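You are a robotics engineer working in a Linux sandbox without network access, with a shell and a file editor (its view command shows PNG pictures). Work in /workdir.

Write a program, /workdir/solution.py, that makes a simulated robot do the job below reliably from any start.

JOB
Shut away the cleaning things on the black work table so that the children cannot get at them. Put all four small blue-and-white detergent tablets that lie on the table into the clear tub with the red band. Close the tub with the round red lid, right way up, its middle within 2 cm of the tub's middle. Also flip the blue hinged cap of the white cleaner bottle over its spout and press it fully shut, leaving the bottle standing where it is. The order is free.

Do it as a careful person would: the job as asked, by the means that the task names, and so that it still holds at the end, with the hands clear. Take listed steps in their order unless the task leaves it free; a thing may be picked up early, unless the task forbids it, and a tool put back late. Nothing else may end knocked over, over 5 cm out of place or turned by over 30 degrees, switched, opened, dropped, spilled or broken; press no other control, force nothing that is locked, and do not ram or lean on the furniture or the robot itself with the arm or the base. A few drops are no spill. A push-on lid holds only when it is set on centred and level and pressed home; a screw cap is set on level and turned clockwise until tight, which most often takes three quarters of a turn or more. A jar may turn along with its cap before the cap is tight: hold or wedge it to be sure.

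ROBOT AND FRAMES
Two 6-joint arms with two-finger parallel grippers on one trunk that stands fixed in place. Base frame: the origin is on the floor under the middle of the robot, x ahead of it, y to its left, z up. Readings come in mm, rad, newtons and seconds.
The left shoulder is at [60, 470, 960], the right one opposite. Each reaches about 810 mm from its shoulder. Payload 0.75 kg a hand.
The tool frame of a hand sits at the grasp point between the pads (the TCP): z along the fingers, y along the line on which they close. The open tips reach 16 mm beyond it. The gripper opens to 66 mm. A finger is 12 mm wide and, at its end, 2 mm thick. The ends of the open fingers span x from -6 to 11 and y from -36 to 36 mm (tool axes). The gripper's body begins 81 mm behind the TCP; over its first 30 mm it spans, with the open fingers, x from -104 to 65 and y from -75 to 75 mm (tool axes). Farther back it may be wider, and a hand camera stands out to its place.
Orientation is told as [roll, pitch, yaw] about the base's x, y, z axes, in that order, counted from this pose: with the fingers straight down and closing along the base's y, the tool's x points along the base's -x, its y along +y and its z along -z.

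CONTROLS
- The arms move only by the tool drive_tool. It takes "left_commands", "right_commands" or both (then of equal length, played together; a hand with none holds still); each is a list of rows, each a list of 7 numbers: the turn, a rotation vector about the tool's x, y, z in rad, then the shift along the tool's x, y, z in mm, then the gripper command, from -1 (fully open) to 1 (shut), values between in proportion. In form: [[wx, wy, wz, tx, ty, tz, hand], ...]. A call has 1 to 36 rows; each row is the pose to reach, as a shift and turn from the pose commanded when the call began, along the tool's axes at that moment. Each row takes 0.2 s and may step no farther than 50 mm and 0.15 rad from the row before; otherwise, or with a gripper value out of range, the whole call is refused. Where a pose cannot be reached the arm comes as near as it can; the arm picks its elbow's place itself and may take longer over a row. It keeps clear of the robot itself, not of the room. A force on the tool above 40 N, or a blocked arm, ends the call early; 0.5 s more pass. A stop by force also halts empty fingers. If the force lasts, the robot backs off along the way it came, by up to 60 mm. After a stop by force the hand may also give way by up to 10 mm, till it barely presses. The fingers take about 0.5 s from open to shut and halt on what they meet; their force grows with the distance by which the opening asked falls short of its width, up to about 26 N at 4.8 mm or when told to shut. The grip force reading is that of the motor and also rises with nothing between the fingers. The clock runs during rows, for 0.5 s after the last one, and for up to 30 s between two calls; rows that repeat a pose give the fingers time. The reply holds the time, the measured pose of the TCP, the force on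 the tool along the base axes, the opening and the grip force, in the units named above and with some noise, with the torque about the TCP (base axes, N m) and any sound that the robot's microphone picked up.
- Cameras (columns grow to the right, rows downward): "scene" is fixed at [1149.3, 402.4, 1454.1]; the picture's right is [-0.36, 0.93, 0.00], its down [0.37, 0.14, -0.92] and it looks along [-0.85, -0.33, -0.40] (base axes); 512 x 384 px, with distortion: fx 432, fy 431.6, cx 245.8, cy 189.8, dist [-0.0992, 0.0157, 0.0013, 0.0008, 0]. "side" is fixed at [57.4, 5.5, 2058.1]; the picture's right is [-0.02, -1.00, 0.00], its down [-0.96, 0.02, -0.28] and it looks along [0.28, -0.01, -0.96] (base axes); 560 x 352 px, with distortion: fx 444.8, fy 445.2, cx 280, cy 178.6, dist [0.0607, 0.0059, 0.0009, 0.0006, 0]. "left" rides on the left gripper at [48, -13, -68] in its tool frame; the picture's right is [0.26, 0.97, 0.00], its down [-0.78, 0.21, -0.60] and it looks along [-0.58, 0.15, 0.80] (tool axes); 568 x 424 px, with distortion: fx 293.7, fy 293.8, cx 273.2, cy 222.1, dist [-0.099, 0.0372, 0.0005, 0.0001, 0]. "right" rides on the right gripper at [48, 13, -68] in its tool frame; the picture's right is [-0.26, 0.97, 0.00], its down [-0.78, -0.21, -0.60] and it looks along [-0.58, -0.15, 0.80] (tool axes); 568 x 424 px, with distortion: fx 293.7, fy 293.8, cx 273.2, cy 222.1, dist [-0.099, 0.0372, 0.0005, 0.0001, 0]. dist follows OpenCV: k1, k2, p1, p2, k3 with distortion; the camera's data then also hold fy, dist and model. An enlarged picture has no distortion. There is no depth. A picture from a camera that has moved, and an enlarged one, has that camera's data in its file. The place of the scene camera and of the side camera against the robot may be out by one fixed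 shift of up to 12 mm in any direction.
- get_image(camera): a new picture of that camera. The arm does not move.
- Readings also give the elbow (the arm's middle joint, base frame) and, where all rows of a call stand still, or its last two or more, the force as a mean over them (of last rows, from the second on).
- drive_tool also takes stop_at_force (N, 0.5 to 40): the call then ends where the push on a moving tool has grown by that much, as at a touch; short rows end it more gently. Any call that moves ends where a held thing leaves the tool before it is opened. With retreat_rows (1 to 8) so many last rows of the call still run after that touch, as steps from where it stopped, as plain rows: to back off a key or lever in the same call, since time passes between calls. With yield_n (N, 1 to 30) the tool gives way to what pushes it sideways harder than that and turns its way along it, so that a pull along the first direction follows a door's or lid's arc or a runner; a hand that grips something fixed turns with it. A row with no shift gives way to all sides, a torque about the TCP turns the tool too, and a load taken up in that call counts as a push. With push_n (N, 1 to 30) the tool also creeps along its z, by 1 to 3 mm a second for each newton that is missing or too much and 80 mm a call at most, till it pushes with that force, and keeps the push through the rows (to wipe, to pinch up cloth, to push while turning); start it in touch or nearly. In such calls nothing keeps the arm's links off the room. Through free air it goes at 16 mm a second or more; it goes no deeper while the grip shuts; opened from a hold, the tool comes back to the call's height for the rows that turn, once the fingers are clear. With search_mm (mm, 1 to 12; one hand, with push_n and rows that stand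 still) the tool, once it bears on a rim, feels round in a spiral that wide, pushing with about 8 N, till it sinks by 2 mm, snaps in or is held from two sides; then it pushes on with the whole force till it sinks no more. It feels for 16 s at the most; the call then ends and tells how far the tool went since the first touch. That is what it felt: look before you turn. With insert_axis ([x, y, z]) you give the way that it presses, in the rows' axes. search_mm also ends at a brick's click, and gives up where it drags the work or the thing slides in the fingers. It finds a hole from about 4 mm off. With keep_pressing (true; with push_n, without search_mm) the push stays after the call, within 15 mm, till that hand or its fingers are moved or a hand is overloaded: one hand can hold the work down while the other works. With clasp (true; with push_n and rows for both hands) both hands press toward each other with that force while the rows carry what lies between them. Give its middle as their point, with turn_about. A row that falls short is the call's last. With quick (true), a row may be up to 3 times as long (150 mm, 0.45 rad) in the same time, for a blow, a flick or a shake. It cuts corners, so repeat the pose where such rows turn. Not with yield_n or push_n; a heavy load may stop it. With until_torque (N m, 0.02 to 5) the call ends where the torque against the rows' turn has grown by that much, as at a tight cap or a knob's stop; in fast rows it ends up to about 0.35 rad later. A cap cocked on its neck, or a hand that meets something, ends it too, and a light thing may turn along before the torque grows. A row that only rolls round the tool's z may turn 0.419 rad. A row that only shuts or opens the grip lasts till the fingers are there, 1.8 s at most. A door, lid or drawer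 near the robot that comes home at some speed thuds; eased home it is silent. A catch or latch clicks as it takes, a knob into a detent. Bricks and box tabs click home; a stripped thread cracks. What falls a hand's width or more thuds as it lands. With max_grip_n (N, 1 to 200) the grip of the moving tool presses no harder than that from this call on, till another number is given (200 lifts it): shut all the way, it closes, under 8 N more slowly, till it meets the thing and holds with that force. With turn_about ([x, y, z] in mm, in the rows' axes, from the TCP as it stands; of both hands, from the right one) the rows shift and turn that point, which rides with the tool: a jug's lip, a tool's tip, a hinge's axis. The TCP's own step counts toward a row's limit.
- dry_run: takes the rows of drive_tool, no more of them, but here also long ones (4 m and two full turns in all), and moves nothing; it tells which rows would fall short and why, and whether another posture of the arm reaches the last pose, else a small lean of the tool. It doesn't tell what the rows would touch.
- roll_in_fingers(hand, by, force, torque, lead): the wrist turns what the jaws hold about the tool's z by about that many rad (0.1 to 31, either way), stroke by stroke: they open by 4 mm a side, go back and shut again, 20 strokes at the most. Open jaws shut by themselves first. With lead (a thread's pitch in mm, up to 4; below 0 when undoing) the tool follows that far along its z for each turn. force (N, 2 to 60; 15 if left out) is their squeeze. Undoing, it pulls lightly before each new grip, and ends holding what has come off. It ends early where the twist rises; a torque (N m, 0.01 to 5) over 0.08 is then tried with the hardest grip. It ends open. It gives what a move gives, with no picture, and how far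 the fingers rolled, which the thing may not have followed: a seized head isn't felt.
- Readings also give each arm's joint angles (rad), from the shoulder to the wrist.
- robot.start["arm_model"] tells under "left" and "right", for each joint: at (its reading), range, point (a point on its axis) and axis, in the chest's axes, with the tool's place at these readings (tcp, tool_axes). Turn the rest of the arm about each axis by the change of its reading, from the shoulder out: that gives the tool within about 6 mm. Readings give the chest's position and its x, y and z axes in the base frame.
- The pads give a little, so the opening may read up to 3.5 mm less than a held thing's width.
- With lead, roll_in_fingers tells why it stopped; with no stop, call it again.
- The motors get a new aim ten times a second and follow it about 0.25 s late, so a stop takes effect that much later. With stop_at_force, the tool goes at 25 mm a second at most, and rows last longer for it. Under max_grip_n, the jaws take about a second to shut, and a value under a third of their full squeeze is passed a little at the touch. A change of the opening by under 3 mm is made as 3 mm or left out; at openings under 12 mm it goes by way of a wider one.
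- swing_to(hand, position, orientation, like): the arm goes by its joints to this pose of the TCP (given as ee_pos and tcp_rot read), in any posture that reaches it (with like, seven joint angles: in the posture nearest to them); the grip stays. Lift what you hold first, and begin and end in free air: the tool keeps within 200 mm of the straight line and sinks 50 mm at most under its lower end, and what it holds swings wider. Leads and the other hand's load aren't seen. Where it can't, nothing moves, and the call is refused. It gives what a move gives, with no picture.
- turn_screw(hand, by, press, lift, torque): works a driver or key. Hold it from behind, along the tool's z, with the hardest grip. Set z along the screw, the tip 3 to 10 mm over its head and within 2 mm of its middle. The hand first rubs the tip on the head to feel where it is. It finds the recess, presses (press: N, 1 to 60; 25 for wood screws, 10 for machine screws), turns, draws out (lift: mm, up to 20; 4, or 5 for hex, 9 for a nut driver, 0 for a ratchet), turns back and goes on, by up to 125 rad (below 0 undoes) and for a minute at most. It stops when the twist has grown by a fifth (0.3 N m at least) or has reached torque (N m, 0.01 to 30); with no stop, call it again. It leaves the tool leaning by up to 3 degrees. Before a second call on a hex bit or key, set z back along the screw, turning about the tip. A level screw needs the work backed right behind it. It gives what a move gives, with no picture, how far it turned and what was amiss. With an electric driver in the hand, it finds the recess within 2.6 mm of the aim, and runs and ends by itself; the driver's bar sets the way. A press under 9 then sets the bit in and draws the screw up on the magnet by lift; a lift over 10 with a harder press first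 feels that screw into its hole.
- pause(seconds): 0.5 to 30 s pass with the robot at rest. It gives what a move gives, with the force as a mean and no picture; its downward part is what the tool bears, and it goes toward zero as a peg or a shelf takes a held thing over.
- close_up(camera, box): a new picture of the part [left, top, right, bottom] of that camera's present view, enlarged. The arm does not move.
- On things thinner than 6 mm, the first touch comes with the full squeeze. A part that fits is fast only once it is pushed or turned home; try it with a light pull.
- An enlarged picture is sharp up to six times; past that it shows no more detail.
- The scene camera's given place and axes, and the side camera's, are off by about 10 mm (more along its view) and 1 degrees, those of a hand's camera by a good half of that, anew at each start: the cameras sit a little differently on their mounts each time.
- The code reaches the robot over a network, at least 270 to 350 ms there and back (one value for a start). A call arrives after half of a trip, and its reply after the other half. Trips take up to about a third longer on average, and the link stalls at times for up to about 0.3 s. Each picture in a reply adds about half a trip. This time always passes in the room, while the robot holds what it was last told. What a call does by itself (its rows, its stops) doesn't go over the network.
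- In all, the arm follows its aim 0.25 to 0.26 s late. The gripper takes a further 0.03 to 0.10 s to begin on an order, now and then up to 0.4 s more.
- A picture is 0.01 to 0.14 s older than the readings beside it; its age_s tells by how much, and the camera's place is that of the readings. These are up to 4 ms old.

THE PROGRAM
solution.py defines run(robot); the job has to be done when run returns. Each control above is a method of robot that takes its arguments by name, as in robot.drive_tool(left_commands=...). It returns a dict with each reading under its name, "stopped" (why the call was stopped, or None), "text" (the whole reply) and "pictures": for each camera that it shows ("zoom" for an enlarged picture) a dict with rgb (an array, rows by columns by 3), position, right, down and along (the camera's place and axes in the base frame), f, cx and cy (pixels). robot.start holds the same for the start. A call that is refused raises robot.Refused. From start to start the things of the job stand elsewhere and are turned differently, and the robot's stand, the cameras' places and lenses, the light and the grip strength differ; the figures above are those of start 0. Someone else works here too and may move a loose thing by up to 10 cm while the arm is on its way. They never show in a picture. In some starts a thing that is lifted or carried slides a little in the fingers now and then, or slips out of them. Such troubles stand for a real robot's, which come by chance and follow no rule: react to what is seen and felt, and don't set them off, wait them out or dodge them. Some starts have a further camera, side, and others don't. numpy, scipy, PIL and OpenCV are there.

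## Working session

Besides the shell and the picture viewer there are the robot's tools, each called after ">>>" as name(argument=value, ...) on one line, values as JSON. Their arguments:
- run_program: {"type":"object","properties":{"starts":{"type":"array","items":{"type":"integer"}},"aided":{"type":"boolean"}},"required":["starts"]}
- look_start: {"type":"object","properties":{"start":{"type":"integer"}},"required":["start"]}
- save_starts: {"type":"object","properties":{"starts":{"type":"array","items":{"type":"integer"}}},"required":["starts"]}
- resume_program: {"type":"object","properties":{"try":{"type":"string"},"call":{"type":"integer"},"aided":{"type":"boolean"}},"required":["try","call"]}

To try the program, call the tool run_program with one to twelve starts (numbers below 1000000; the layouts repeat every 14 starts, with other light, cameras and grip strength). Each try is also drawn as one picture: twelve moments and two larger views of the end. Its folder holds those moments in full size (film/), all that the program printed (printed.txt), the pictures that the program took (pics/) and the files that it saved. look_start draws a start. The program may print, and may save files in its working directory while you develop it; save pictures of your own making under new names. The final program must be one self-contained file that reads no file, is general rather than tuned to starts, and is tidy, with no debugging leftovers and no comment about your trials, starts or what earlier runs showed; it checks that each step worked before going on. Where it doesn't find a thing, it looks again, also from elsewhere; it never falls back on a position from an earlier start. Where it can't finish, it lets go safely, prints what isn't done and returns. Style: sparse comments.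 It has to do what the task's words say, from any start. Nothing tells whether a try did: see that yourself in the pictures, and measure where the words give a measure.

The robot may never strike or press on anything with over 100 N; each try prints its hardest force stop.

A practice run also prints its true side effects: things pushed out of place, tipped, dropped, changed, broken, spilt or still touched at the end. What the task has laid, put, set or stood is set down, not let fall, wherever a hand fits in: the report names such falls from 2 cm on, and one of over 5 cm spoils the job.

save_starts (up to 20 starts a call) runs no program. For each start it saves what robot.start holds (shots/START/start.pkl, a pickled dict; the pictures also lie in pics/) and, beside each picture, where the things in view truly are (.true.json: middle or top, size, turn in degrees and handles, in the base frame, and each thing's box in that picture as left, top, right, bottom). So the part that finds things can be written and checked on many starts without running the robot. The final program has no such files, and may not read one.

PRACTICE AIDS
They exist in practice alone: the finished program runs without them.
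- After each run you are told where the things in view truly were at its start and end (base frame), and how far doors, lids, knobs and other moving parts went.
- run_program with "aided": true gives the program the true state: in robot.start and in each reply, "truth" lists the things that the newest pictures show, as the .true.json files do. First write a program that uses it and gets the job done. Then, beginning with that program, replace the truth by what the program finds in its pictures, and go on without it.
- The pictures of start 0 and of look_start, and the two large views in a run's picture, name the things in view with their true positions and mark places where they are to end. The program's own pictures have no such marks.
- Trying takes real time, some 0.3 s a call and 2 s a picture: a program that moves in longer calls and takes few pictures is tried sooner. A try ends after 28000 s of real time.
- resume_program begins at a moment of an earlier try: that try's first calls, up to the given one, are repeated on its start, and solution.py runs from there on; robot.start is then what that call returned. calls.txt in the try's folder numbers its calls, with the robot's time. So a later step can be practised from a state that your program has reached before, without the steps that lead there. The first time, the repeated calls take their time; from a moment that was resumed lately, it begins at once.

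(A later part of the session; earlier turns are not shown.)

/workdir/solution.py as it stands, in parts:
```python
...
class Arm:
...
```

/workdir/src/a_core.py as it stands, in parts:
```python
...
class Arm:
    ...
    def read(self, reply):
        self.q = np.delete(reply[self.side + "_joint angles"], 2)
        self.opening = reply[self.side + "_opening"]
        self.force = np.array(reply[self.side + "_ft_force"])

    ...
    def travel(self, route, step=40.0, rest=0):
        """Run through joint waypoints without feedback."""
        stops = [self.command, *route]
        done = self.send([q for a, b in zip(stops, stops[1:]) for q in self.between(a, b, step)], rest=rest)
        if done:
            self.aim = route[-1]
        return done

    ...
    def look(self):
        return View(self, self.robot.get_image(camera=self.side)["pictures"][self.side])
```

```bash
cd /workdir && ls -la . src && cat src/a_core.py && cat src/b_calib.py
```

```text
.:
total 76
drwxr-xr-x  8 agent agent 4096 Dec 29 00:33 .
drwxr-xr-x 22 root  root  4096 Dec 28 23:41 ..
-rw-r--r--  1 agent agent 2073 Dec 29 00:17 ba0.py
-rw-r--r--  1 agent agent 5075 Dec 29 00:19 ba1.py
-rw-r--r--  1 agent agent 3031 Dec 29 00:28 design.py
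-rw-r--r--  1 agent agent  721 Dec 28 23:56 err0.py
-rw-r--r--  1 agent agent 2599 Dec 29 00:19 fit0.py
-rw-r--r--  1 agent agent 2897 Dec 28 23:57 lib0.py
-rw-r--r--  1 agent agent  880 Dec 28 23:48 mont.py
drwxr-xr-x  2 agent agent 4096 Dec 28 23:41 pics
drwxr-xr-x 10 agent agent 4096 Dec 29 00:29 runs
drwxr-xr-x 22 agent agent 4096 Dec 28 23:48 shots
-rw-r--r--  1 agent agent 3995 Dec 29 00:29 solution.py
drwxr-xr-x  2 agent agent 4096 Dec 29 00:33 src
drwxr-xr-x  3 agent agent 4096 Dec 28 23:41 start0
-rw-r--r--  1 agent agent  774 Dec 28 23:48 summ.py
-rw-r--r--  1 agent agent  570 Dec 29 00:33 t.py
drwxr-xr-x  2 agent agent 4096 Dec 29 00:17 v

src:
total 20
drwxr-xr-x 2 agent agent 4096 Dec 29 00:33 .
drwxr-xr-x 8 agent agent 4096 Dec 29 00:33 ..
-rw-r--r-- 1 agent agent 7758 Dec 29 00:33 a_core.py
-rw-r--r-- 1 agent agent 2232 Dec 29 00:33 b_calib.py
"""Put the detergent tablets into the tub, lid the tub and snap the cleaner's cap shut.

Lengths are in mm and angles in rad, in the base frame. The arms first calibrate
themselves from their hand cameras; all later steps are planned on what those see.
"""
import itertools

import cv2
import numpy as np
from scipy import ndimage, optimize, sparse
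from scipy.spatial.transform import Rotation

DEG = np.pi / 180
UP = np.array([0.0, 0.0, 1.0])

UPPER_ARM, FOREARM, HAND = np.array([59.55, 0.0, 300.0]), 300.0, 199.8
TIP = np.array([2.5, 0.0, 16.0])
FULL_OPEN = 66.0
PARKED = np.array([0.0, -0.337, 1.583, 0.0, 1.901, 0.0])


class Failure(Exception):
    """A step could not be done."""


# ---------------------------------------------------------------- geometry

def rot_y(a):
    c, s = np.cos(a), np.sin(a)
    return np.array([[c, 0, s], [0, 1, 0], [-s, 0, c]])


def rot_z(a):
    c, s = np.cos(a), np.sin(a)
    return np.array([[c, -s, 0], [s, c, 0], [0, 0, 1]])


def rot_exp(w):
    return Rotation.from_rotvec(w).as_matrix()


def rot_log(rot):
    return Rotation.from_matrix(rot).as_rotvec()


def heading(a):
    """Level unit vector(s) at the given azimuth."""
    return np.stack([np.cos(a), np.sin(a), np.zeros_like(a)], -1)


def azimuth(v):
    return np.arctan2(v[1], v[0])


def flat_dist(a, b):
    return np.hypot(a[..., 0] - b[..., 0], a[..., 1] - b[..., 1])


def hand_rot(az, tilt, roll):
    """Tool axes with the fingers raised by tilt from straight down toward az."""
    return rot_z(az) @ rot_y(np.pi - tilt) @ rot_z(roll)


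def camera_axes(picture):
    u, _, vt = np.linalg.svd(np.column_stack([picture[k] for k in ("right", "down", "along")]))
    return u @ vt


# ---------------------------------------------------------------- arms

class Arm:
    """One arm. Joint vectors are as the motors read them; poses are the true ones."""

    # joint offsets (6), base shift (3), base tilt (3), camera shift (3), camera turn (3)
    ERROR_SIZE = np.repeat([0.5 * DEG, 4 * DEG, 6.0, 0.2 * DEG, 6.0, 1.0 * DEG], 3)

    def __init__(self, robot, side):
        self.robot, self.side = robot, side
        start = robot.start
        model = start["arm_model"][side]
        self.sign = np.sign(model["axis"][0][2])
        self.shoulder = np.add(start["chest position"], model["point"][1])
        self.limits = np.delete(model["range"], 2, axis=0).T
        self.set_errors(np.zeros(18))
        self.read(start)
        self.command = self.q.copy()
        self.aim = self.q.copy()
        self.grip = FULL_OPEN
        tcp, axes = self.nominal(self.q)
        picture = start["pictures"][side]
        self.mount = axes.T @ (picture["position"] - tcp), axes.T @ camera_axes(picture)

    def set_errors(self, errors):
        self.errors = errors
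        self.base_rot = rot_exp(errors[9:12])
        self.mount_rot = rot_exp(errors[15:18])

    def read(self, reply):
        self.q = np.delete(reply[self.side + "_joint angles"], 2)
        self.opening = reply[self.side + "_opening"]
        self.force = np.array(reply[self.side + "_ft_force"])

    def chain(self, q):
        """Elbow, wrist and TCP from the shoulder, and the tool axes."""
        upper = rot_z(self.sign * q[0]) @ rot_y(q[1])
        fore = upper @ rot_y(q[2])
        axes = fore @ rot_z(self.sign * q[3]) @ rot_y(q[4]) @ rot_z(self.sign * q[5])
        elbow = upper @ UPPER_ARM
        wrist = elbow + FOREARM * fore[:, 2]
        return np.array([elbow, wrist, wrist + HAND * axes[:, 2]]), axes

    def nominal(self, q):
        points, axes = self.chain(q)
        return points[2] + self.shoulder, axes

    def skeleton(self, q):
        points, axes = self.chain(q + self.errors[:6])
        return points @ self.base_rot.T + self.shoulder + self.errors[6:9], self.base_rot @ axes

    def pose(self, q=None):
        points, axes = self.skeleton(self.q if q is None else q)
        return points[2], axes

    def tip(self, q=None):
        tcp, axes = self.pose(q)
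        return tcp + axes @ TIP

    def camera(self, q):
        tcp, axes = self.pose(q)
        return tcp + axes @ (self.mount[0] + self.errors[12:15]), axes @ self.mount_rot @ self.mount[1]

    def invert(self, tcp, axes, bend, slack=0.0):
        """Joints for a pose given from the shoulder; bend is the sign of the wrist's pitch."""
        wrist = tcp - HAND * axes[:, 2]
        upper, reach = np.linalg.norm(UPPER_ARM), np.linalg.norm(wrist)
        if not 100 < reach < upper + FOREARM - slack:
            return None
        waist = azimuth(wrist)
        lean = np.arccos(wrist[2] / reach) - np.arccos(
            (upper ** 2 + reach ** 2 - FOREARM ** 2) / (2 * upper * reach))
        fold = np.arccos((reach ** 2 - upper ** 2 - FOREARM ** 2) / (2 * upper * FOREARM))
        crook = np.arctan2(UPPER_ARM[0], UPPER_ARM[2])
        m = (rot_z(waist) @ rot_y(lean + fold)).T @ axes
        return np.array([self.sign * waist, lean - crook, fold + crook,
                         self.sign * np.arctan2(bend * m[1, 2], bend * m[0, 2]),
                         bend * np.arccos(np.clip(m[2, 2], -1, 1)),
                         self.sign * np.arctan2(bend * m[2, 1], -bend * m[2, 0])])

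    def solve(self, tip, axes, bend=1, slack=1.0):
        """Joints that bring the point between the fingertips to tip, or None."""
        tcp = tip - axes @ TIP - self.shoulder - self.errors[6:9]
        q = self.invert(self.base_rot.T @ tcp, self.base_rot.T @ axes, bend, 8 * slack)
        if q is None:
            return None
        q -= self.errors[:6]
        margin = 0.08 * slack
        return q if np.all((q > self.limits[0] + margin) & (q < self.limits[1] - margin)) else None

    def send(self, commands, grip=None, rest=0, **options):
        """Play joint commands as rows of drive_tool; returns whether all were run."""
        if grip is not None:
            self.grip = grip
        commands = [np.clip(q, self.limits[0] + 0.01, self.limits[1] - 0.01) for q in commands]
        commands += commands[-1:] * rest
        for first in range(0, len(commands), 36):
            origin, frame = self.nominal(self.command)
            rows = []
            for q in commands[first:first + 36]:
                tcp, axes = self.nominal(q)
                row = [*rot_log(frame.T @ axes), *frame.T @ (tcp - origin), 1 - 2 * self.grip / FULL_OPEN]
                rows.append([float(v) for v in row])
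            reply = self.robot.drive_tool(**{self.side + "_commands": rows}, **options)
            self.read(reply)
            if reply["stopped"] or "out of reach" in reply["text"]:
                self.command, self.aim = self.q.copy(), self.q.copy()
                return False
            self.command = q
        return True

    def between(self, a, b, step):
        """Joint vectors from a (left out) to b, close enough together to be rows."""
        poses = [self.nominal(a + (b - a) * t) for t in np.linspace(0, 1, 9)]
        pace = max(max(np.linalg.norm(v[0] - u[0]) / step, np.linalg.norm(rot_log(u[1].T @ v[1])) / 0.13)
                   for u, v in zip(poses, poses[1:]))
        count = max(1, int(np.ceil(8 * pace)))
        return [a + (b - a) * k / count for k in range(1, count + 1)]

    def travel(self, route, step=40.0, rest=0):
        """Run through joint waypoints without feedback."""
        stops = [self.command, *route]
        done = self.send([q for a, b in zip(stops, stops[1:]) for q in self.between(a, b, step)], rest=rest)
        if done:
            self.aim = route[-1]
        return done

    def set_grip(self, width, **options):
        self.send([self.command], grip=width, rest=2, **options)

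    def look(self):
        return View(self, self.robot.get_image(camera=self.side)["pictures"][self.side])


# ---------------------------------------------------------------- pictures

class View:
    """A picture of a hand camera, placed through the calibration of its arm."""

    def __init__(self, arm, picture):
        self.arm, self.rgb, self.opening = arm, picture["rgb"], arm.opening
        self.focal = np.array([picture["f"], picture.get("fy", picture["f"])])
        self.middle = np.array([picture["cx"], picture["cy"]])
        self.dist = np.array(picture.get("dist", np.zeros(5)), float)
        axes = camera_axes(picture) @ arm.mount[1].T
        q = arm.invert(picture["position"] - axes @ arm.mount[0] - arm.shoulder, axes, np.sign(arm.q[4]))
        self.q = q if q is not None and np.abs(q - arm.q).max() < 0.03 else arm.q.copy()
        self.place()

    def place(self):
        self.eye, self.axes = self.arm.camera(self.q)

    def normalise(self, pixels):
        matrix = np.array([[self.focal[0], 0, self.middle[0]], [0, self.focal[1], self.middle[1]], [0, 0, 1]])
        return cv2.undistortPoints(np.float64(pixels).reshape(-1, 1, 2), matrix, self.dist).reshape(-1, 2)

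    def project(self, points):
        """Pixels of the points; far outside the picture for those behind the camera."""
        local = (points - self.eye) @ self.axes
        depth = np.maximum(local[..., 2], 1e-3)
        x, y = np.clip(local[..., 0] / depth, -3, 3), np.clip(local[..., 1] / depth, -3, 3)
        k1, k2, p1, p2 = self.dist[:4]
        r2 = np.minimum(x * x + y * y, 2.5)
        gain = 1 + r2 * (k1 + k2 * r2)
        u = x * gain + 2 * p1 * x * y + p2 * (r2 + 2 * x * x)
        v = y * gain + 2 * p2 * x * y + p1 * (r2 + 2 * y * y)
        return np.stack([u, v], -1) * self.focal + self.middle


# ---------------------------------------------------------------- calibration

SURVEY = np.array([
    (-0.24, -0.10, 1.19, 1.04, 1.93, 1.04), (0.09, 0.14, 0.97, 1.07, 1.63, 2.44),
    (0.19, 0.21, 0.66, 0.71, 1.90, 2.34), (-0.06, 0.04, 0.87, 0.38, 1.67, 2.87),
    (1.23, 0.24, 0.73, -0.24, 1.57, 2.78), (0.74, -0.19, 1.24, 0.17, 1.18, 2.00),
    (1.26, -0.84, 1.78, -0.23, 1.18, 2.13), (0.89, 0.21, 0.88, -0.85, 2.00, -1.23),
    (1.33, -0.23, 1.52, -1.09, 1.94, -2.38), (-0.21, -0.88, 1.43, 0.13, 1.78, -2.15)])
```

```bash
cd /workdir && cat ba0.py && cat ba1.py && cat fit0.py && cat lib0.py
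```

```text
from lib0 import *
import sys,time
from scipy.optimize import least_squares
from scipy.sparse import lil_matrix
run=sys.argv[1]
log=pickle.load(open(run+'/log.pkl','rb'))[1:]
def camR(c): 
    M=np.c_[c['right'],c['down'],c['along']];u,_,v=np.linalg.svd(M);return u@v
def K(c): return np.array([[c['f'],0,c['cx']],[0,c['fy'],c['cy']],[0,0,1]])
def und(c,p): return cv2.undistortPoints(np.float64(p).reshape(-1,1,2),K(c),c['dist']).reshape(-1,2)
cams=[o['pictures'][o['side']] for o in log]
masks={}
for side in('left','right'):
    G=np.array([cv2.cvtColor(o['pictures'][side]['rgb'],cv2.COLOR_RGB2GRAY) for o in log if o['side']==side],np.float32)
    m=np.percentile(G,92,axis=0)<75
    masks[side]=255*(cv2.dilate(m.astype(np.uint8),np.ones((15,15)))==0).astype(np.uint8)
cv2.imwrite('v/m.png',np.hstack([masks['left'],masks['right']]))
sift=cv2.SIFT_create(1500,contrastThreshold=0.015)
F=[]
for o,c in zip(log,cams):
    g=cv2.cvtColor(c['rgb'],cv2.COLOR_RGB2GRAY);g=np.uint8(255*(g/255.)**.6)
    k,d=sift.detectAndCompute(g,masks[o['side']])
    d=np.sqrt(d/d.sum(1,keepdims=True))
    F.append((und(c,[a.pt for a in k]),d))
print([len(f[0]) for f in F])
bf=cv2.BFMatcher();pairs=[]
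for i in range(len(F)):
    for j in range(i):
        m=[a for a,b in bf.knnMatch(F[i][1],F[j][1],k=2) if a.distance<.75*b.distance]
        if len(m)<25: continue
        a=F[i][0][[x.queryIdx for x in m]];b=F[j][0][[x.trainIdx for x in m]]
        E,ok=cv2.findEssentialMat(a,b,np.eye(3),cv2.USAC_MAGSAC,.999,1/294)
        if E is None or ok.sum()<25: continue
        ok=ok.ravel()>0;pairs.append((i,j,a[ok],b[ok]))
print(len(pairs),sum(len(p[2]) for p in pairs))
anch=[]
for i,(o,c) in enumerate(zip(log,cams)):
    for t in o['truth']:
        if t['name'] in('detergent tablet','sour cherry') and 'box' in t:
            b=t['box']
            if min(b)>0 and b[2]<568 and b[3]<424: anch.append((i,t['centre'],und(c,[[(b[0]+b[2])/2,(b[1]+b[3])/2]])[0],t['name']))
print(len(anch))
pickle.dump((pairs,anch,[(camR(c),c['position']) for c in cams]),open(run+'/pairs.pkl','wb'))
from lib0 import *
import sys,time
import scipy.sparse as sp
run=sys.argv[1]
log=pickle.load(open(run+'/log.pkl','rb'))[1:]
pairs,_,P0=pickle.load(open(run+'/pairs.pkl','rb'))
cams=[o['pictures'][o['side']] for o in log];N=len(cams)
def K(c): return np.array([[c['f'],0,c['cx']],[0,c['fy'],c['cy']],[0,0,1]])
def und(c,p): return cv2.undistortPoints(np.float64(p).reshape(-1,1,2),K(c),c['dist']).reshape(-1,2)
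par={}
def fnd(a):
    while par.setdefault(a,a)!=a: par[a]=par[par[a]];a=par[a]
    return a
for i,j,a,b in pairs:
    for u,v in zip(a,b): par[fnd((i,*u))]=fnd((j,*v))
tr={}
for k in list(par): tr.setdefault(fnd(k),[]).append(k)
tr=[t for t in tr.values() if len(t)>=3 and len({k[0] for k in t})==len(t)]
ci=np.array([k[0] for t in tr for k in t]);pi=np.array([n for n,t in enumerate(tr) for k in t]);uv=np.array([k[1:] for t in tr for k in t])
M=len(tr);print(M,len(ci))
R=np.array([p[0] for p in P0]);C=np.array([p[1] for p in P0])
# inverse depth points anchored in fixed frames
first=np.r_[True,pi[1:]!=pi[:-1]]
A0=C[ci[first]].copy();B0=R[ci[first]].copy()
X=np.c_[uv[first],np.full(M,1.0)]
ray=np.einsum('nij,nj->ni',B0,np.c_[uv[first],np.ones(M)])
X[:,2]=np.clip(400*-ray[:,2]/(A0[:,2]-928),0.1,5)
tabs=np.array([t['centre'] for t in pickle.load(open(run+'/log.pkl','rb'))[0]['truth'] if t['name']=='detergent tablet'])
def skew(v): 
    S=np.zeros(v.shape[:-1]+(3,3));S[...,0,1]=-v[...,2];S[...,0,2]=v[...,1];S[...,1,0]=v[...,2];S[...,1,2]=-v[...,0];S[...,2,0]=-v[...,1];S[...,2,1]=v[...,0];return S
def anchors():
    out=[]
    for i,c in enumerate(cams):
        g=c['rgb'][...,2].astype(float)
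        for T in tabs:
            d=R[i].T@(T-C[i])
            if d[2]<100 or np.abs(d[:2]/d[2]).max()>.9: continue
            u=cv2.projectPoints(d[None],np.zeros(3),np.zeros(3),K(c),c['dist'])[0].ravel();w=int(45*294/d[2])
            x,y=int(u[0])-w,int(u[1])-w
            if x<0 or y<0 or x+2*w>568 or y+2*w>424: continue
            s=g[y:y+2*w,x:x+2*w];m=(s>.5*(np.median(s)+np.percentile(s,97))).astype(np.uint8)
            n,l,st,ce=cv2.connectedComponentsWithStats(m)
            k=1+st[1:,4].argmax();ar=st[k,4]*(d[2]/294)**2*(d[2]/np.linalg.norm(d))
            if 700<ar<1300 and st[k,0]>0 and st[k,1]>0 and st[k,0]+st[k,2]<2*w and st[k,1]+st[k,3]<2*w: out.append((i,T,und(c,ce[k]+[x,y])[0]))
    return out
an=[]
for it in range(45):
    if it in(15,25): an=anchors();print('anchors',len(an))
    sig=max(.5,8*.75**it)/294
    w=np.einsum('nij,nj->ni',B0,np.c_[X[:,:2],np.ones(M)])[pi]+X[pi,2:]*(A0[pi]-C[ci])/400
    y=np.einsum('nji,nj->ni',R[ci],w);y[:,2]=np.maximum(y[:,2],.05);r=y[:,:2]/y[:,2:]-uv
    Jp=np.zeros((len(ci),2,3));Jp[:,0,0]=Jp[:,1,1]=1/y[:,2];Jp[:,:,2]=-y[:,:2]/y[:,2:]**2
    Jw=Jp@R[ci].transpose(0,2,1)
    Jc=np.concatenate([Jw@skew(w),-Jw*X[pi,2][:,None,None]/400],2)
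    Jx=Jw@np.concatenate([B0[pi][:,:,:2],((A0[pi]-C[ci])/400)[:,:,None]],2)
    W=1/(sig**2+(r**2).sum(1))
    V=np.zeros((M,3,3));np.add.at(V,pi,W[:,None,None]*Jx.transpose(0,2,1)@Jx);V+=np.eye(3)*3;Vi=np.linalg.inv(V)
    U=np.zeros((N,6,6));np.add.at(U,ci,W[:,None,None]*Jc.transpose(0,2,1)@Jc)
    gc=np.zeros((N,6));np.add.at(gc,ci,np.einsum('n,nij,ni->nj',W,Jc,r));gx=np.zeros((M,3));np.add.at(gx,pi,np.einsum('n,nij,ni->nj',W,Jx,r))
    E=W[:,None,None]*Jc.transpose(0,2,1)@Jx
    rows=(ci[:,None,None]*6+np.arange(6)[None,:,None]+np.zeros((1,1,3),int)).ravel();cols=(pi[:,None,None]*3+np.arange(3)[None,None,:]+np.zeros((1,6,1),int)).ravel()
    Es=sp.csr_matrix((E.ravel(),(rows,cols)),(6*N,3*M));EV=sp.csr_matrix(((E@Vi[pi]).ravel(),(rows,cols)),(6*N,3*M))
    pw=np.r_[[1/(6*D)**2]*3,[1/20**2]*3]*(.05 if an else 1)
    for i in range(N):
        U[i]+=np.diag(pw);gc[i]+=pw*np.r_[lg(R[i]@P0[i][0].T),C[i]-P0[i][1]]
    ar=[]
    for i,T,u in an:
        ww=T-C[i];yy=R[i].T@ww;rr=yy[:2]/yy[2]-u;J=np.c_[np.eye(2),-yy[:2]/yy[2]]/yy[2]@R[i].T;J=np.c_[J@skew(ww),-J];wt=1/((1/294)**2+rr@rr);U[i]+=wt*J.T@J;gc[i]+=wt*J.T@rr;ar.append(np.linalg.norm(rr)*294)
    S=sp.block_diag(list(U)).toarray()-(EV@Es.T).toarray()
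    dc=-np.linalg.solve(S,gc.ravel()-EV@gx.ravel());dx=-np.einsum('nij,nj->ni',Vi,gx+(Es.T@dc).reshape(M,3))
    dc=dc.reshape(N,6);R=rv(dc[:,:3])@R;C+=dc[:,3:];X+=dx
    if it%11==0: print(it,np.median(np.linalg.norm(r,axis=1))*294,np.median(ar) if ar else '')
Pw=A0+np.einsum('nij,nj->ni',B0,np.c_[X[:,:2],np.ones(M)])*400/X[:,2:]
m=(abs(Pw[:,2]-928)<10)&(Pw[:,0]>330)&(Pw[:,0]<700)
for k in range(5):
    co=np.linalg.lstsq(np.c_[Pw[m,:2]-[450,0],np.ones(m.sum())],Pw[m,2],rcond=None)[0];e=Pw[:,2]-np.c_[Pw[:,:2]-[450,0],np.ones(M)]@co;m&=abs(e)<max(1.5,6-k)
print('plane',co,m.sum())
sd=np.sqrt(np.diag(np.linalg.inv(S))).reshape(N,6)
pickle.dump((R,C,sd,Pw),open(run+'/true.pkl','wb'))
if len(sys.argv)>2:
  for i,o in enumerate(log):
    s=o['side'];Rt=rpy2R(o[s+'_tcp_rot']);dR=R[i]@P0[i][0].T;pt=C[i]+dR@(o[s+'_ee_pos']-P0[i][1])
    print(i,s[0],np.round(o[s+'_joint angles'],2)[[0,1,3,4,5,6]],'rot',(lg(dR)/D).round(1),'tool',(Rt.T@lg(dR)/D).round(1),'tcp',(pt-o[s+'_ee_pos']).round(1),sd[i,3:].max().round(1))
from lib0 import *
import sys
from scipy.optimize import least_squares
np.set_printoptions(linewidth=200,suppress=True)
def camR(c): 
    M=np.c_[c['right'],c['down'],c['along']];u,_,v=np.linalg.svd(M);return u@v
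def grav(side,q):
    s=-1 if side=='left' else 1
    A=Rz(s*q[0]);B=A@Ry(q[1]);C=B@Ry(q[3]);C2=C@Rz(s*q[4]);T=C2@Ry(q[5])
    S=np.zeros(3);E=B@[59.55,0,300];W=E+C@[0,0,300];G=W+T@[0,0,90]
    ms=[(.8,E*.7),(.75,(E+W)/2),(.75,G)]
    tq=lambda ax,P,k:sum(m*9.81*np.cross(c-P,[0,0,-1])@ax for m,c in ms[k:])/1000
    return np.array([0,tq(A[:,1],S,0),0,tq(A[:,1],E,1),tq(s*C[:,2],W,2),tq(C2[:,1],W,2),0])
J=[0,1,3,4,5,6]
def model(side,q,x,Rc,pc):
    q=np.array(q);dq=np.zeros(7);dq[J]=x[:6]*D
    g=grav(side,q);dq[[1,3,4,5]]+=x[12:16]*D*g[[1,3,4,5]]
    dq[J]+=x[22:28]*D*q[J]
    dq[[1,3,4,5]]+=x[28:32]*D*np.tanh(g[[1,3,4,5]]/.1)
    p,T=fk(side,q+dq);S=np.array([60,470*(1 if side=='left' else -1),960])
    B=rv(x[16:19]*D);return B@(p+T@(pc+x[6:9])-S)*(1+x[32]/100)+S+x[19:22],B@T@rv(x[9:12]*D)@Rc
for run in sys.argv[1:]:
  log=pickle.load(open(run+'/log.pkl','rb'))[1:];R,C,sd,_=pickle.load(open(run+'/true.pkl','rb'))
  for side in('left','right'):
    I=[i for i,o in enumerate(log) if o['side']==side]
    Rt=[rpy2R(log[i][side+'_tcp_rot']) for i in I];cs=[log[i]['pictures'][side] for i in I]
    Rc=Rot.from_matrix([a.T@camR(c) for a,c in zip(Rt,cs)]).mean().as_matrix();pc=np.mean([a.T@(c['position']-log[i][side+'_ee_pos']) for a,c,i in zip(Rt,cs,I)],0)
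    Q=[]
    for i,c in zip(I,cs):
        T=camR(c)@Rc.T;q0=np.array(log[i][side+'_joint angles']);q,_=ik(side,c['position']-T@pc,T,np.sign(q0[5]));Q.append(q)
    for name,free in(('off+mount',range(12)),('+base',[*range(12),*range(16,22),32]),('+grav',[*range(22),32]),('+gain',[*range(28),32]),('+lash',[*range(22),*range(28,33)]),('all',range(33))):
        free=list(free)
        def res(v,raw=False):
            x=np.zeros(33);x[free]=v;e=[]
            for i,q in zip(I,Q):
                p,T=model(side,q,x,Rc,pc);e.append(np.r_[p-C[i],lg(T@R[i].T)/D*5])
            return np.array(e) if raw else np.r_[np.ravel(e),v*.05]
        s=least_squares(res,np.zeros(len(free)),loss='soft_l1');e=res(s.x,True);x=np.zeros(33);x[free]=s.x
        print(run[-2:],side,name,'rms mm',np.sqrt((e[:,:3]**2).sum(1).mean()).round(2),'deg',(np.sqrt((e[:,3:]**2).sum(1).mean())/5).round(2),'off',x[:6].round(1),'cam',x[6:9].round(1),x[9:12].round(1),'g',x[12:16].round(2),'base',x[16:22].round(1),x[32].round(2),x[22:32].round(1) if len(free)>23 else '')
        if name=='+grav' and side=='left': print(e[-5:].round(1))
import numpy as np, cv2, pickle
from scipy.spatial.transform import Rotation as Rot
R0=np.diag([-1.,1.,-1.])
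def rpy2R(r): return Rot.from_euler('xyz',r).as_matrix()@R0
def R2rpy(R): return Rot.from_matrix(R@R0).as_euler('xyz')
def rv(v): return Rot.from_rotvec(v).as_matrix()
def lg(R): return Rot.from_matrix(R).as_rotvec()
def Rz(a): return rv([0,0,a])
def Ry(a): return rv([0,a,0])
def Rx(a): return rv([a,0,0])
D=np.pi/180
def proj(c,P):
    d=np.array(P,float)-c['position']
    x,y=d@c['right']/(d@c['along']),d@c['down']/(d@c['along'])
    k=c.get('dist',np.zeros(5)); r=x*x+y*y; s=1+k[0]*r+k[1]*r*r
    return c['cx']+c['f']*x*s,c['cy']+c['f']*y*s
class Arm:
    def __init__(s,robot,side):
        s.r=robot;s.side=side;s.take(robot.start);s.cp=s.p.copy();s.cR=s.R.copy();s.g=-1
    def take(s,r):
        s.last=r;s.p=np.array(r[s.side+'_ee_pos']);s.R=rpy2R(r[s.side+'_tcp_rot']);s.F=np.array(r[s.side+'_ft_force']);s.q=np.array(r[s.side+'_joint angles'])
    def go(s,p,R=None,g=None,step=30,hold=0,**kw):
        R=s.cR if R is None else R; g=s.g if g is None else g
        d=s.cR.T@(np.array(p,float)-s.cp);w=lg(s.cR.T@R)
        n=int(max(1,np.ceil(np.linalg.norm(d)/step),np.ceil(np.linalg.norm(w)/.12)))
        rows=[[*map(float,w*k/n),*map(float,d*k/n),g] for k in range(1,n+1)]
        rows+=rows[-1:]*hold
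        r=s.r.drive_tool(**{s.side+'_commands':rows},**kw)
        s.cp=np.array(p,float);s.cR=R;s.g=g;s.take(r)
        print(s.side,'cmd',s.cp.round(1),'err',(s.p-s.cp).round(1),(lg(s.R@s.cR.T)/D).round(1),'F',s.F,'open',r[s.side+'_opening'],r['stopped'],list(r['pictures']),'t',r['time'])
        return r
def zoom(robot,cam,P,w):
    c=robot.start['pictures'][cam];u,v=proj(c,P);H,W=c['rgb'].shape[:2]
    h=w*H/W
    u=min(max(u,w),W-w);v=min(max(v,h),H-h)
    return robot.close_up(camera=cam,box=[int(u-w),int(v-h),int(u+w),int(v+h)])
def find(r,name): return [t for t in r['truth'] if t['name']==name]
def fk(side,q):
    s=-1 if side=='left' else 1
    A=Rz(s*q[0]);B=A@Ry(q[1]);C=B@Ry(q[3]);T=C@Rz(s*q[4])@Ry(q[5])@Rz(s*q[6])
    S=np.array([60,-470*s,960.]);E=S+B@[59.55,0,300];W=E+C@[0,0,300]
    return W+T@[0,0,199.8],T
def ik(side,p,R,flip=1):
    s=-1 if side=='left' else 1
    W=np.array(p)-R@[0,0,199.8]-[60,-470*s,960.]
    a=np.arctan2(W[1],W[0]);r=np.hypot(W[0],W[1]);d=np.hypot(r,W[2]);L1=np.hypot(59.55,300);L2=300
    if d>L1+L2: return None,d
    b=np.arctan2(r,W[2])-np.arccos((L1**2+d*d-L2**2)/(2*L1*d))
    e=np.pi-np.arccos((L1**2+L2**2-d*d)/(2*L1*L2));o=np.arctan2(59.55,300)
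    M=(Rz(a)@Ry(b+e)).T@R
    q6=flip*np.arccos(np.clip(M[2,2],-1,1));q5=np.arctan2(flip*M[1,2],flip*M[0,2]);q7=np.arctan2(flip*M[2,1],-flip*M[2,0])
    return np.array([s*a,b-o,0,e+o,s*q5,q6,s*q7]),d
def pose(az,tilt,roll): return Rz(az*D)@Ry(-tilt*D)@R0@Rz(roll*D)
def pack(r):
    o=dict(r);o['pictures']={k:dict(v) for k,v in r['pictures'].items()};return o
```

```bash
cd /workdir && df -h . | tail -1 && ls runs runs/005_start6 runs/005_start6/pics | head -60 && cat runs/005_start6/pics/001_left.json; head -5 runs/005_start6/calls.txt; cat solution.py | head -60; cat summ.py; python3 summ.py | head -60
```

```text
/dev/vda        252G  1.6G   80G   2% /
runs:
002_start6
002_start7
003_start5
004_start5
005_start12
005_start6
006_start12
007_start7

runs/005_start6:
calls.txt
film
film.png
log.pkl
pairs.pkl
pics
printed.txt
solution.py
true.pkl

runs/005_start6/pics:
000_left.json
000_left.png
000_right.json
000_right.png
000_scene.json
000_scene.png
000_side.json
000_side.png
003_left.json
003_left.png
007_left.json
007_left.png
011_left.json
011_left.png
015_left.json
015_left.png
018_left.json
018_left.png
022_left.json
022_left.png
027_left.json
027_left.png
031_left.json
031_left.png
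035_left.json
035_left.png
038_left.json
038_left.png
042_left.json
042_left.png
046_left.json
046_left.png
050_left.json
050_left.png
053_left.json
053_left.png
058_left.json
058_left.png
1 1.3 s drive_tool
2 2.7 s pause
3 3.0 s get_image
4 6.5 s drive_tool
5 7.8 s pause
import numpy as np, cv2, pickle
from scipy.spatial.transform import Rotation as Rot
R0=np.diag([-1.,1.,-1.])
def rpy2R(r): return Rot.from_euler('xyz',r).as_matrix()@R0
def R2rpy(R): return Rot.from_matrix(R@R0).as_euler('xyz')
def rv(v): return Rot.from_rotvec(v).as_matrix()
def lg(R): return Rot.from_matrix(R).as_rotvec()
def Rz(a): return rv([0,0,a])
def Ry(a): return rv([0,a,0])
def Rx(a): return rv([a,0,0])
D=np.pi/180
def proj(c,P):
    d=np.array(P,float)-c['position']
    x,y=d@c['right']/(d@c['along']),d@c['down']/(d@c['along'])
    k=c.get('dist',np.zeros(5)); r=x*x+y*y; s=1+k[0]*r+k[1]*r*r
    return c['cx']+c['f']*x*s,c['cy']+c['f']*y*s
class Arm:
    def __init__(s,robot,side):
        s.r=robot;s.side=side;s.take(robot.start);s.cp=s.p.copy();s.cR=s.R.copy();s.g=-1
    def take(s,r):
        s.last=r;s.p=np.array(r[s.side+'_ee_pos']);s.R=rpy2R(r[s.side+'_tcp_rot']);s.F=np.array(r[s.side+'_ft_force']);s.q=np.array(r[s.side+'_joint angles'])
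    def go(s,p,R=None,g=None,step=30,hold=0,**kw):
        R=s.cR if R is None else R; g=s.g if g is None else g
        d=s.cR.T@(np.array(p,float)-s.cp);w=lg(s.cR.T@R)
        n=int(max(1,np.ceil(np.linalg.norm(d)/step),np.ceil(np.linalg.norm(w)/.12)))
        rows=[[*map(float,w*k/n),*map(float,d*k/n),g] for k in range(1,n+1)]
        rows+=rows[-1:]*hold
        r=s.r.drive_tool(**{s.side+'_commands':rows},**kw)
        s.cp=np.array(p,float);s.cR=R;s.g=g;s.take(r)
        print(s.side,'cmd',s.cp.round(1),'err',(s.p-s.cp).round(1),(lg(s.R@s.cR.T)/D).round(1),'F',s.F,'open',r[s.side+'_opening'],r['stopped'],list(r['pictures']),'t',r['time'])
        return r
def zoom(robot,cam,P,w):
    c=robot.start['pictures'][cam];u,v=proj(c,P);H,W=c['rgb'].shape[:2]
    h=w*H/W
    u=min(max(u,w),W-w);v=min(max(v,h),H-h)
    return robot.close_up(camera=cam,box=[int(u-w),int(v-h),int(u+w),int(v+h)])
def find(r,name): return [t for t in r['truth'] if t['name']==name]
def fk(side,q):
    s=-1 if side=='left' else 1
    A=Rz(s*q[0]);B=A@Ry(q[1]);C=B@Ry(q[3]);T=C@Rz(s*q[4])@Ry(q[5])@Rz(s*q[6])
    S=np.array([60,-470*s,960.]);E=S+B@[59.55,0,300];W=E+C@[0,0,300]
    return W+T@[0,0,199.8],T
def ik(side,p,R,flip=1):
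    s=-1 if side=='left' else 1
    W=np.array(p)-R@[0,0,199.8]-[60,-470*s,960.]
    a=np.arctan2(W[1],W[0]);r=np.hypot(W[0],W[1]);d=np.hypot(r,W[2]);L1=np.hypot(59.55,300);L2=300
    if d>L1+L2: return None,d
    b=np.arctan2(r,W[2])-np.arccos((L1**2+d*d-L2**2)/(2*L1*d))
    e=np.pi-np.arccos((L1**2+L2**2-d*d)/(2*L1*L2));o=np.arctan2(59.55,300)
    M=(Rz(a)@Ry(b+e)).T@R
    q6=flip*np.arccos(np.clip(M[2,2],-1,1));q5=np.arctan2(flip*M[1,2],flip*M[0,2]);q7=np.arctan2(flip*M[2,1],-flip*M[2,0])
    return np.array([s*a,b-o,0,e+o,s*q5,q6,s*q7]),d
def pose(az,tilt,roll): return Rz(az*D)@Ry(-tilt*D)@R0@Rz(roll*D)
def pack(r):
    o=dict(r);o['pictures']={k:dict(v) for k,v in r['pictures'].items()};return o
def run(robot):
    import builtins,io,contextlib
    A=Arm(robot,'left');J=[0,1,3,4,5,6];log=[]
    def go(p,R=None,tag='',**k):
        with contextlib.redirect_stdout(io.StringIO()): r=A.go(p,R,**k)
import pickle,json,glob,sys
for s in map(int,sys.argv[1:]):
    d=pickle.load(open(f'shots/{s}/start.pkl','rb'))
    th={}
    for f in glob.glob(f'shots/{s}/pics/*.true.json'):
        for t in json.load(open(f))['things']:
            th[(t['name'],tuple(t.get('centre',t.get('top',[]))))]=t
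    print('==',s,list(d['pictures']),d['left_ee_pos'],d['right_ee_pos'],d['chest position'], 'scene',d['pictures']['scene']['position'],d['pictures']['scene']['rgb'].shape)
    for k,t in sorted(th.items()):
        if any(w in k[0] for w in('deterg','lid','clean')):
            print('   ',{a:b for a,b in t.items() if a not in('box','tilt','moves')})
    print('    others',[(k[0],k[1][:2]) for k in sorted(th) if not any(w in k[0] for w in('deterg','lid','clean','cherry'))])cat: runs/005_start6/pics/001_left.json: No such file or directory
```

```bash
cd /workdir && mkdir -p hooks && cat > build.py <<'EOF'
"""python3 build.py [hook]  -> solution.py"""
import sys,glob
parts=[open(f).read().rstrip('\n') for f in sorted(glob.glob('src/*.py'))]
txt='\n\n\n'.join(p.lstrip('\n') for p in parts)+'\n'
open('core.py','w').write(txt)
if len(sys.argv)>1:
    txt+='\n\n'+open('hooks/rec.py').read()+'\n\n'+open(f'hooks/{sys.argv[1]}.py').read()
open('solution.py','w').write(txt)
compile(txt,'solution.py','exec')
print(len(txt.splitlines()),'lines')
EOF
cat > hooks/rec.py <<'EOF'
import pickle as _pk, time as _tm


class Rec:
    def __init__(s, robot):
        s.r = robot; s.Refused = robot.Refused; s.start = robot.start; s.log = [('start', {}, s.pack(robot.start))]; s.last = robot.start

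    def pack(s, r):
        o = dict(r)
        o['pictures'] = {k: {**v, 'rgb': cv2.imencode('.png', np.ascontiguousarray(v['rgb']))[1]} for k, v in r.get('pictures', {}).items()}
        return o

    def __getattr__(s, name):
        def call(**kw):
            r = getattr(s.r, name)(**kw)
            s.log.append((name, kw, s.pack(r))); s.last = r
            return r
        return call

    def save(s):
        _pk.dump(s.log, open('rec.pkl', 'wb'))
EOF
cat > hooks/survey.py <<'EOF'
def run(robot):
    robot = Rec(robot)
    try:
        for side in ('left', 'right'):
            arm = Arm(robot, side)
            for q in SURVEY:
                ok = arm.travel([q], rest=2)
                v = arm.look()
                if not ok: print(side, 'stopped', robot.log[-2][2]['text'][:200])
            arm.travel([PARKED])
        print('t', robot.last['time'])
    finally:
        robot.save()
EOF
cat > replay.py <<'EOF'
import pickle,cv2,numpy as np
def unpack(r):
    o=dict(r);o['pictures']={k:{**v,'rgb':cv2.imdecode(v['rgb'],cv2.IMREAD_UNCHANGED)} for k,v in r['pictures'].items()};return o
class Done(Exception): pass
class Replay:
    class Refused(Exception): pass
    def __init__(s,run):
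        s.log=pickle.load(open(run+'/rec.pkl','rb'));s.start=unpack(s.log[0][2]);s.n=0;s.last=s.start
    def __getattr__(s,name):
        def call(**kw):
            s.n+=1
            if s.n>=len(s.log) or s.log[s.n][0]!=name: raise Done(s.n)
            s.last=unpack(s.log[s.n][2]);return s.last
        return call
EOF
python3 build.py survey
```

```text
283 lines
```

>>> run_program(starts=[0,1], aided=true)

```text
start 0: the program ran to its end; ended at 91 s after 42 calls; force stops 0; side effects: none; picture: runs/008_start0/film.png
truly, at the start (base frame, mm): detergent tablet middle [339.0, -39.0, 936.0], turned -159.0 degrees; detergent tub middle [519.0, 75.0, 966.0], turned -99.0 degrees; detergent tablet middle [323.0, 107.0, 936.0], turned -94.0 degrees; detergent tablet middle [603.0, 237.0, 936.0], turned -112.0 degrees; detergent tablet middle [380.0, -87.0, 936.0], turned 4.0 degrees; red tub lid middle [407.0, 359.0, 937.0], turned 120.0 degrees; cream cleaner flip lid middle [530.0, -70.0, 1142.0], turned to 150.0 degrees (shut 0.0, open 150.0); brass pestle middle [575.0, 635.0, 998.0], turned -90.0 degrees; sour cherry middle [593.0, 401.0, 942.0], turned -90.0 degrees; sour cherry middle [593.0, 378.0, 942.0], turned -90.0 degrees; saucer middle [605.0, 390.0, 937.0], turned -90.0 degrees; sour cherry middle [616.0, 401.0, 942.0], turned -90.0 degrees; side plate middle [620.0, -455.0, 937.0], turned -90.0 degrees; sour cherry middle [616.0, 378.0, 942.0], turned -90.0 degrees; brass mortar middle [640.0, 540.0, 964.0], turned -90.0 degrees; pomegranate half middle [650.0, -294.0, 947.0], turned -90.0 degrees
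truly, at the end (base frame, mm): detergent tablet middle [339.0, -39.0, 936.0], turned -159.0 degrees; detergent tub middle [519.0, 75.0, 966.0], turned -99.0 degrees; detergent tablet middle [323.0, 107.0, 936.0], turned -94.0 degrees; detergent tablet middle [603.0, 237.0, 936.0], turned -112.0 degrees; detergent tablet middle [380.0, -87.0, 936.0], turned 4.0 degrees; red tub lid middle [407.0, 359.0, 937.0], turned 120.0 degrees; cream cleaner flip lid middle [530.0, -70.0, 1142.0], turned to 150.0 degrees (shut 0.0, open 150.0); brass pestle middle [575.0, 635.0, 998.0], turned -90.0 degrees; sour cherry middle [593.0, 401.0, 942.0], turned -90.0 degrees; sour cherry middle [593.0, 378.0, 942.0], turned -90.0 degrees; saucer middle [605.0, 390.0, 937.0], turned -90.0 degrees; sour cherry middle [616.0, 401.0, 942.0], turned -90.0 degrees; side plate middle [620.0, -455.0, 937.0], turned -90.0 degrees; sour cherry middle [616.0, 378.0, 942.0], turned -90.0 degrees; brass mortar middle [640.0, 540.0, 964.0], turned -90.0 degrees; pomegranate half middle [650.0, -294.0, 947.0], turned -90.0 degrees
truly, parts that move: cream cleaner flip lid turns from 0 (shut) to 150 (open) degrees: 150 at the start, 150 to 150 on the way, 150 at the end; cherry stoner plunger slides from 0 (shut) to 22 (open) mm: -0 at the start, -0 to -0 on the way, -0 at the end
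t 91.0

start 1: the program ran to its end; ended at 92 s after 42 calls; force stops 0; side effects: none; picture: runs/008_start1/film.png
truly, at the start (base frame, mm): detergent tablet middle [432.0, -164.0, 936.0], turned 155.0 degrees; detergent tub middle [501.0, -31.0, 966.0], turned 175.0 degrees; detergent tablet middle [397.0, -94.0, 936.0], turned -58.0 degrees; detergent tablet middle [525.0, 204.0, 936.0], turned -54.0 degrees; detergent tablet middle [344.0, -289.0, 936.0], turned -21.0 degrees; red tub lid middle [360.0, 224.0, 937.0], turned 131.0 degrees; cream cleaner flip lid middle [530.0, -170.0, 1142.0], turned to 150.0 degrees (shut 0.0, open 150.0); brass pestle middle [575.0, 535.0, 998.0], turned -90.0 degrees; cream cleaner middle [490.0, -170.0, 1031.0], turned -90.0 degrees; brass mortar middle [640.0, 440.0, 964.0], turned -90.0 degrees; side plate middle [620.0, -555.0, 937.0], turned -90.0 degrees; sour cherry middle [593.0, 301.0, 942.0], turned -90.0 degrees; sour cherry middle [593.0, 278.0, 942.0], turned -90.0 degrees; tea glass middle [580.0, -240.0, 969.0], turned -90.0 degrees; pomegranate half middle [650.0, -394.0, 947.0], turned -90.0 degrees; saucer middle [605.0, 290.0, 937.0], turned -90.0 degrees
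truly, at the end (base frame, mm): detergent tablet middle [432.0, -164.0, 936.0], turned 155.0 degrees; detergent tub middle [501.0, -31.0, 966.0], turned 175.0 degrees; detergent tablet middle [397.0, -94.0, 936.0], turned -58.0 degrees; detergent tablet middle [525.0, 204.0, 936.0], turned -54.0 degrees; detergent tablet middle [344.0, -289.0, 936.0], turned -21.0 degrees; red tub lid middle [360.0, 224.0, 937.0], turned 131.0 degrees; cream cleaner flip lid middle [530.0, -170.0, 1142.0], turned to 150.0 degrees (shut 0.0, open 150.0); brass pestle middle [575.0, 535.0, 998.0], turned -90.0 degrees; cream cleaner middle [490.0, -170.0, 1031.0], turned -90.0 degrees; brass mortar middle [640.0, 440.0, 964.0], turned -90.0 degrees; sour cherry middle [593.0, 301.0, 942.0], turned -90.0 degrees; side plate middle [620.0, -555.0, 937.0], turned -90.0 degrees; sour cherry middle [593.0, 278.0, 942.0], turned -90.0 degrees; tea glass middle [580.0, -240.0, 969.0], turned -90.0 degrees; pomegranate half middle [650.0, -394.0, 947.0], turned -90.0 degrees; saucer middle [605.0, 290.0, 937.0], turned -90.0 degrees
truly, parts that move: cream cleaner flip lid turns from 0 (shut) to 150 (open) degrees: 150 at the start, 150 to 150 on the way, 150 at the end; cherry stoner plunger slides from 0 (shut) to 22 (open) mm: -0 at the start, -0 to -0 on the way, -0 at the end
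t 91.7
```

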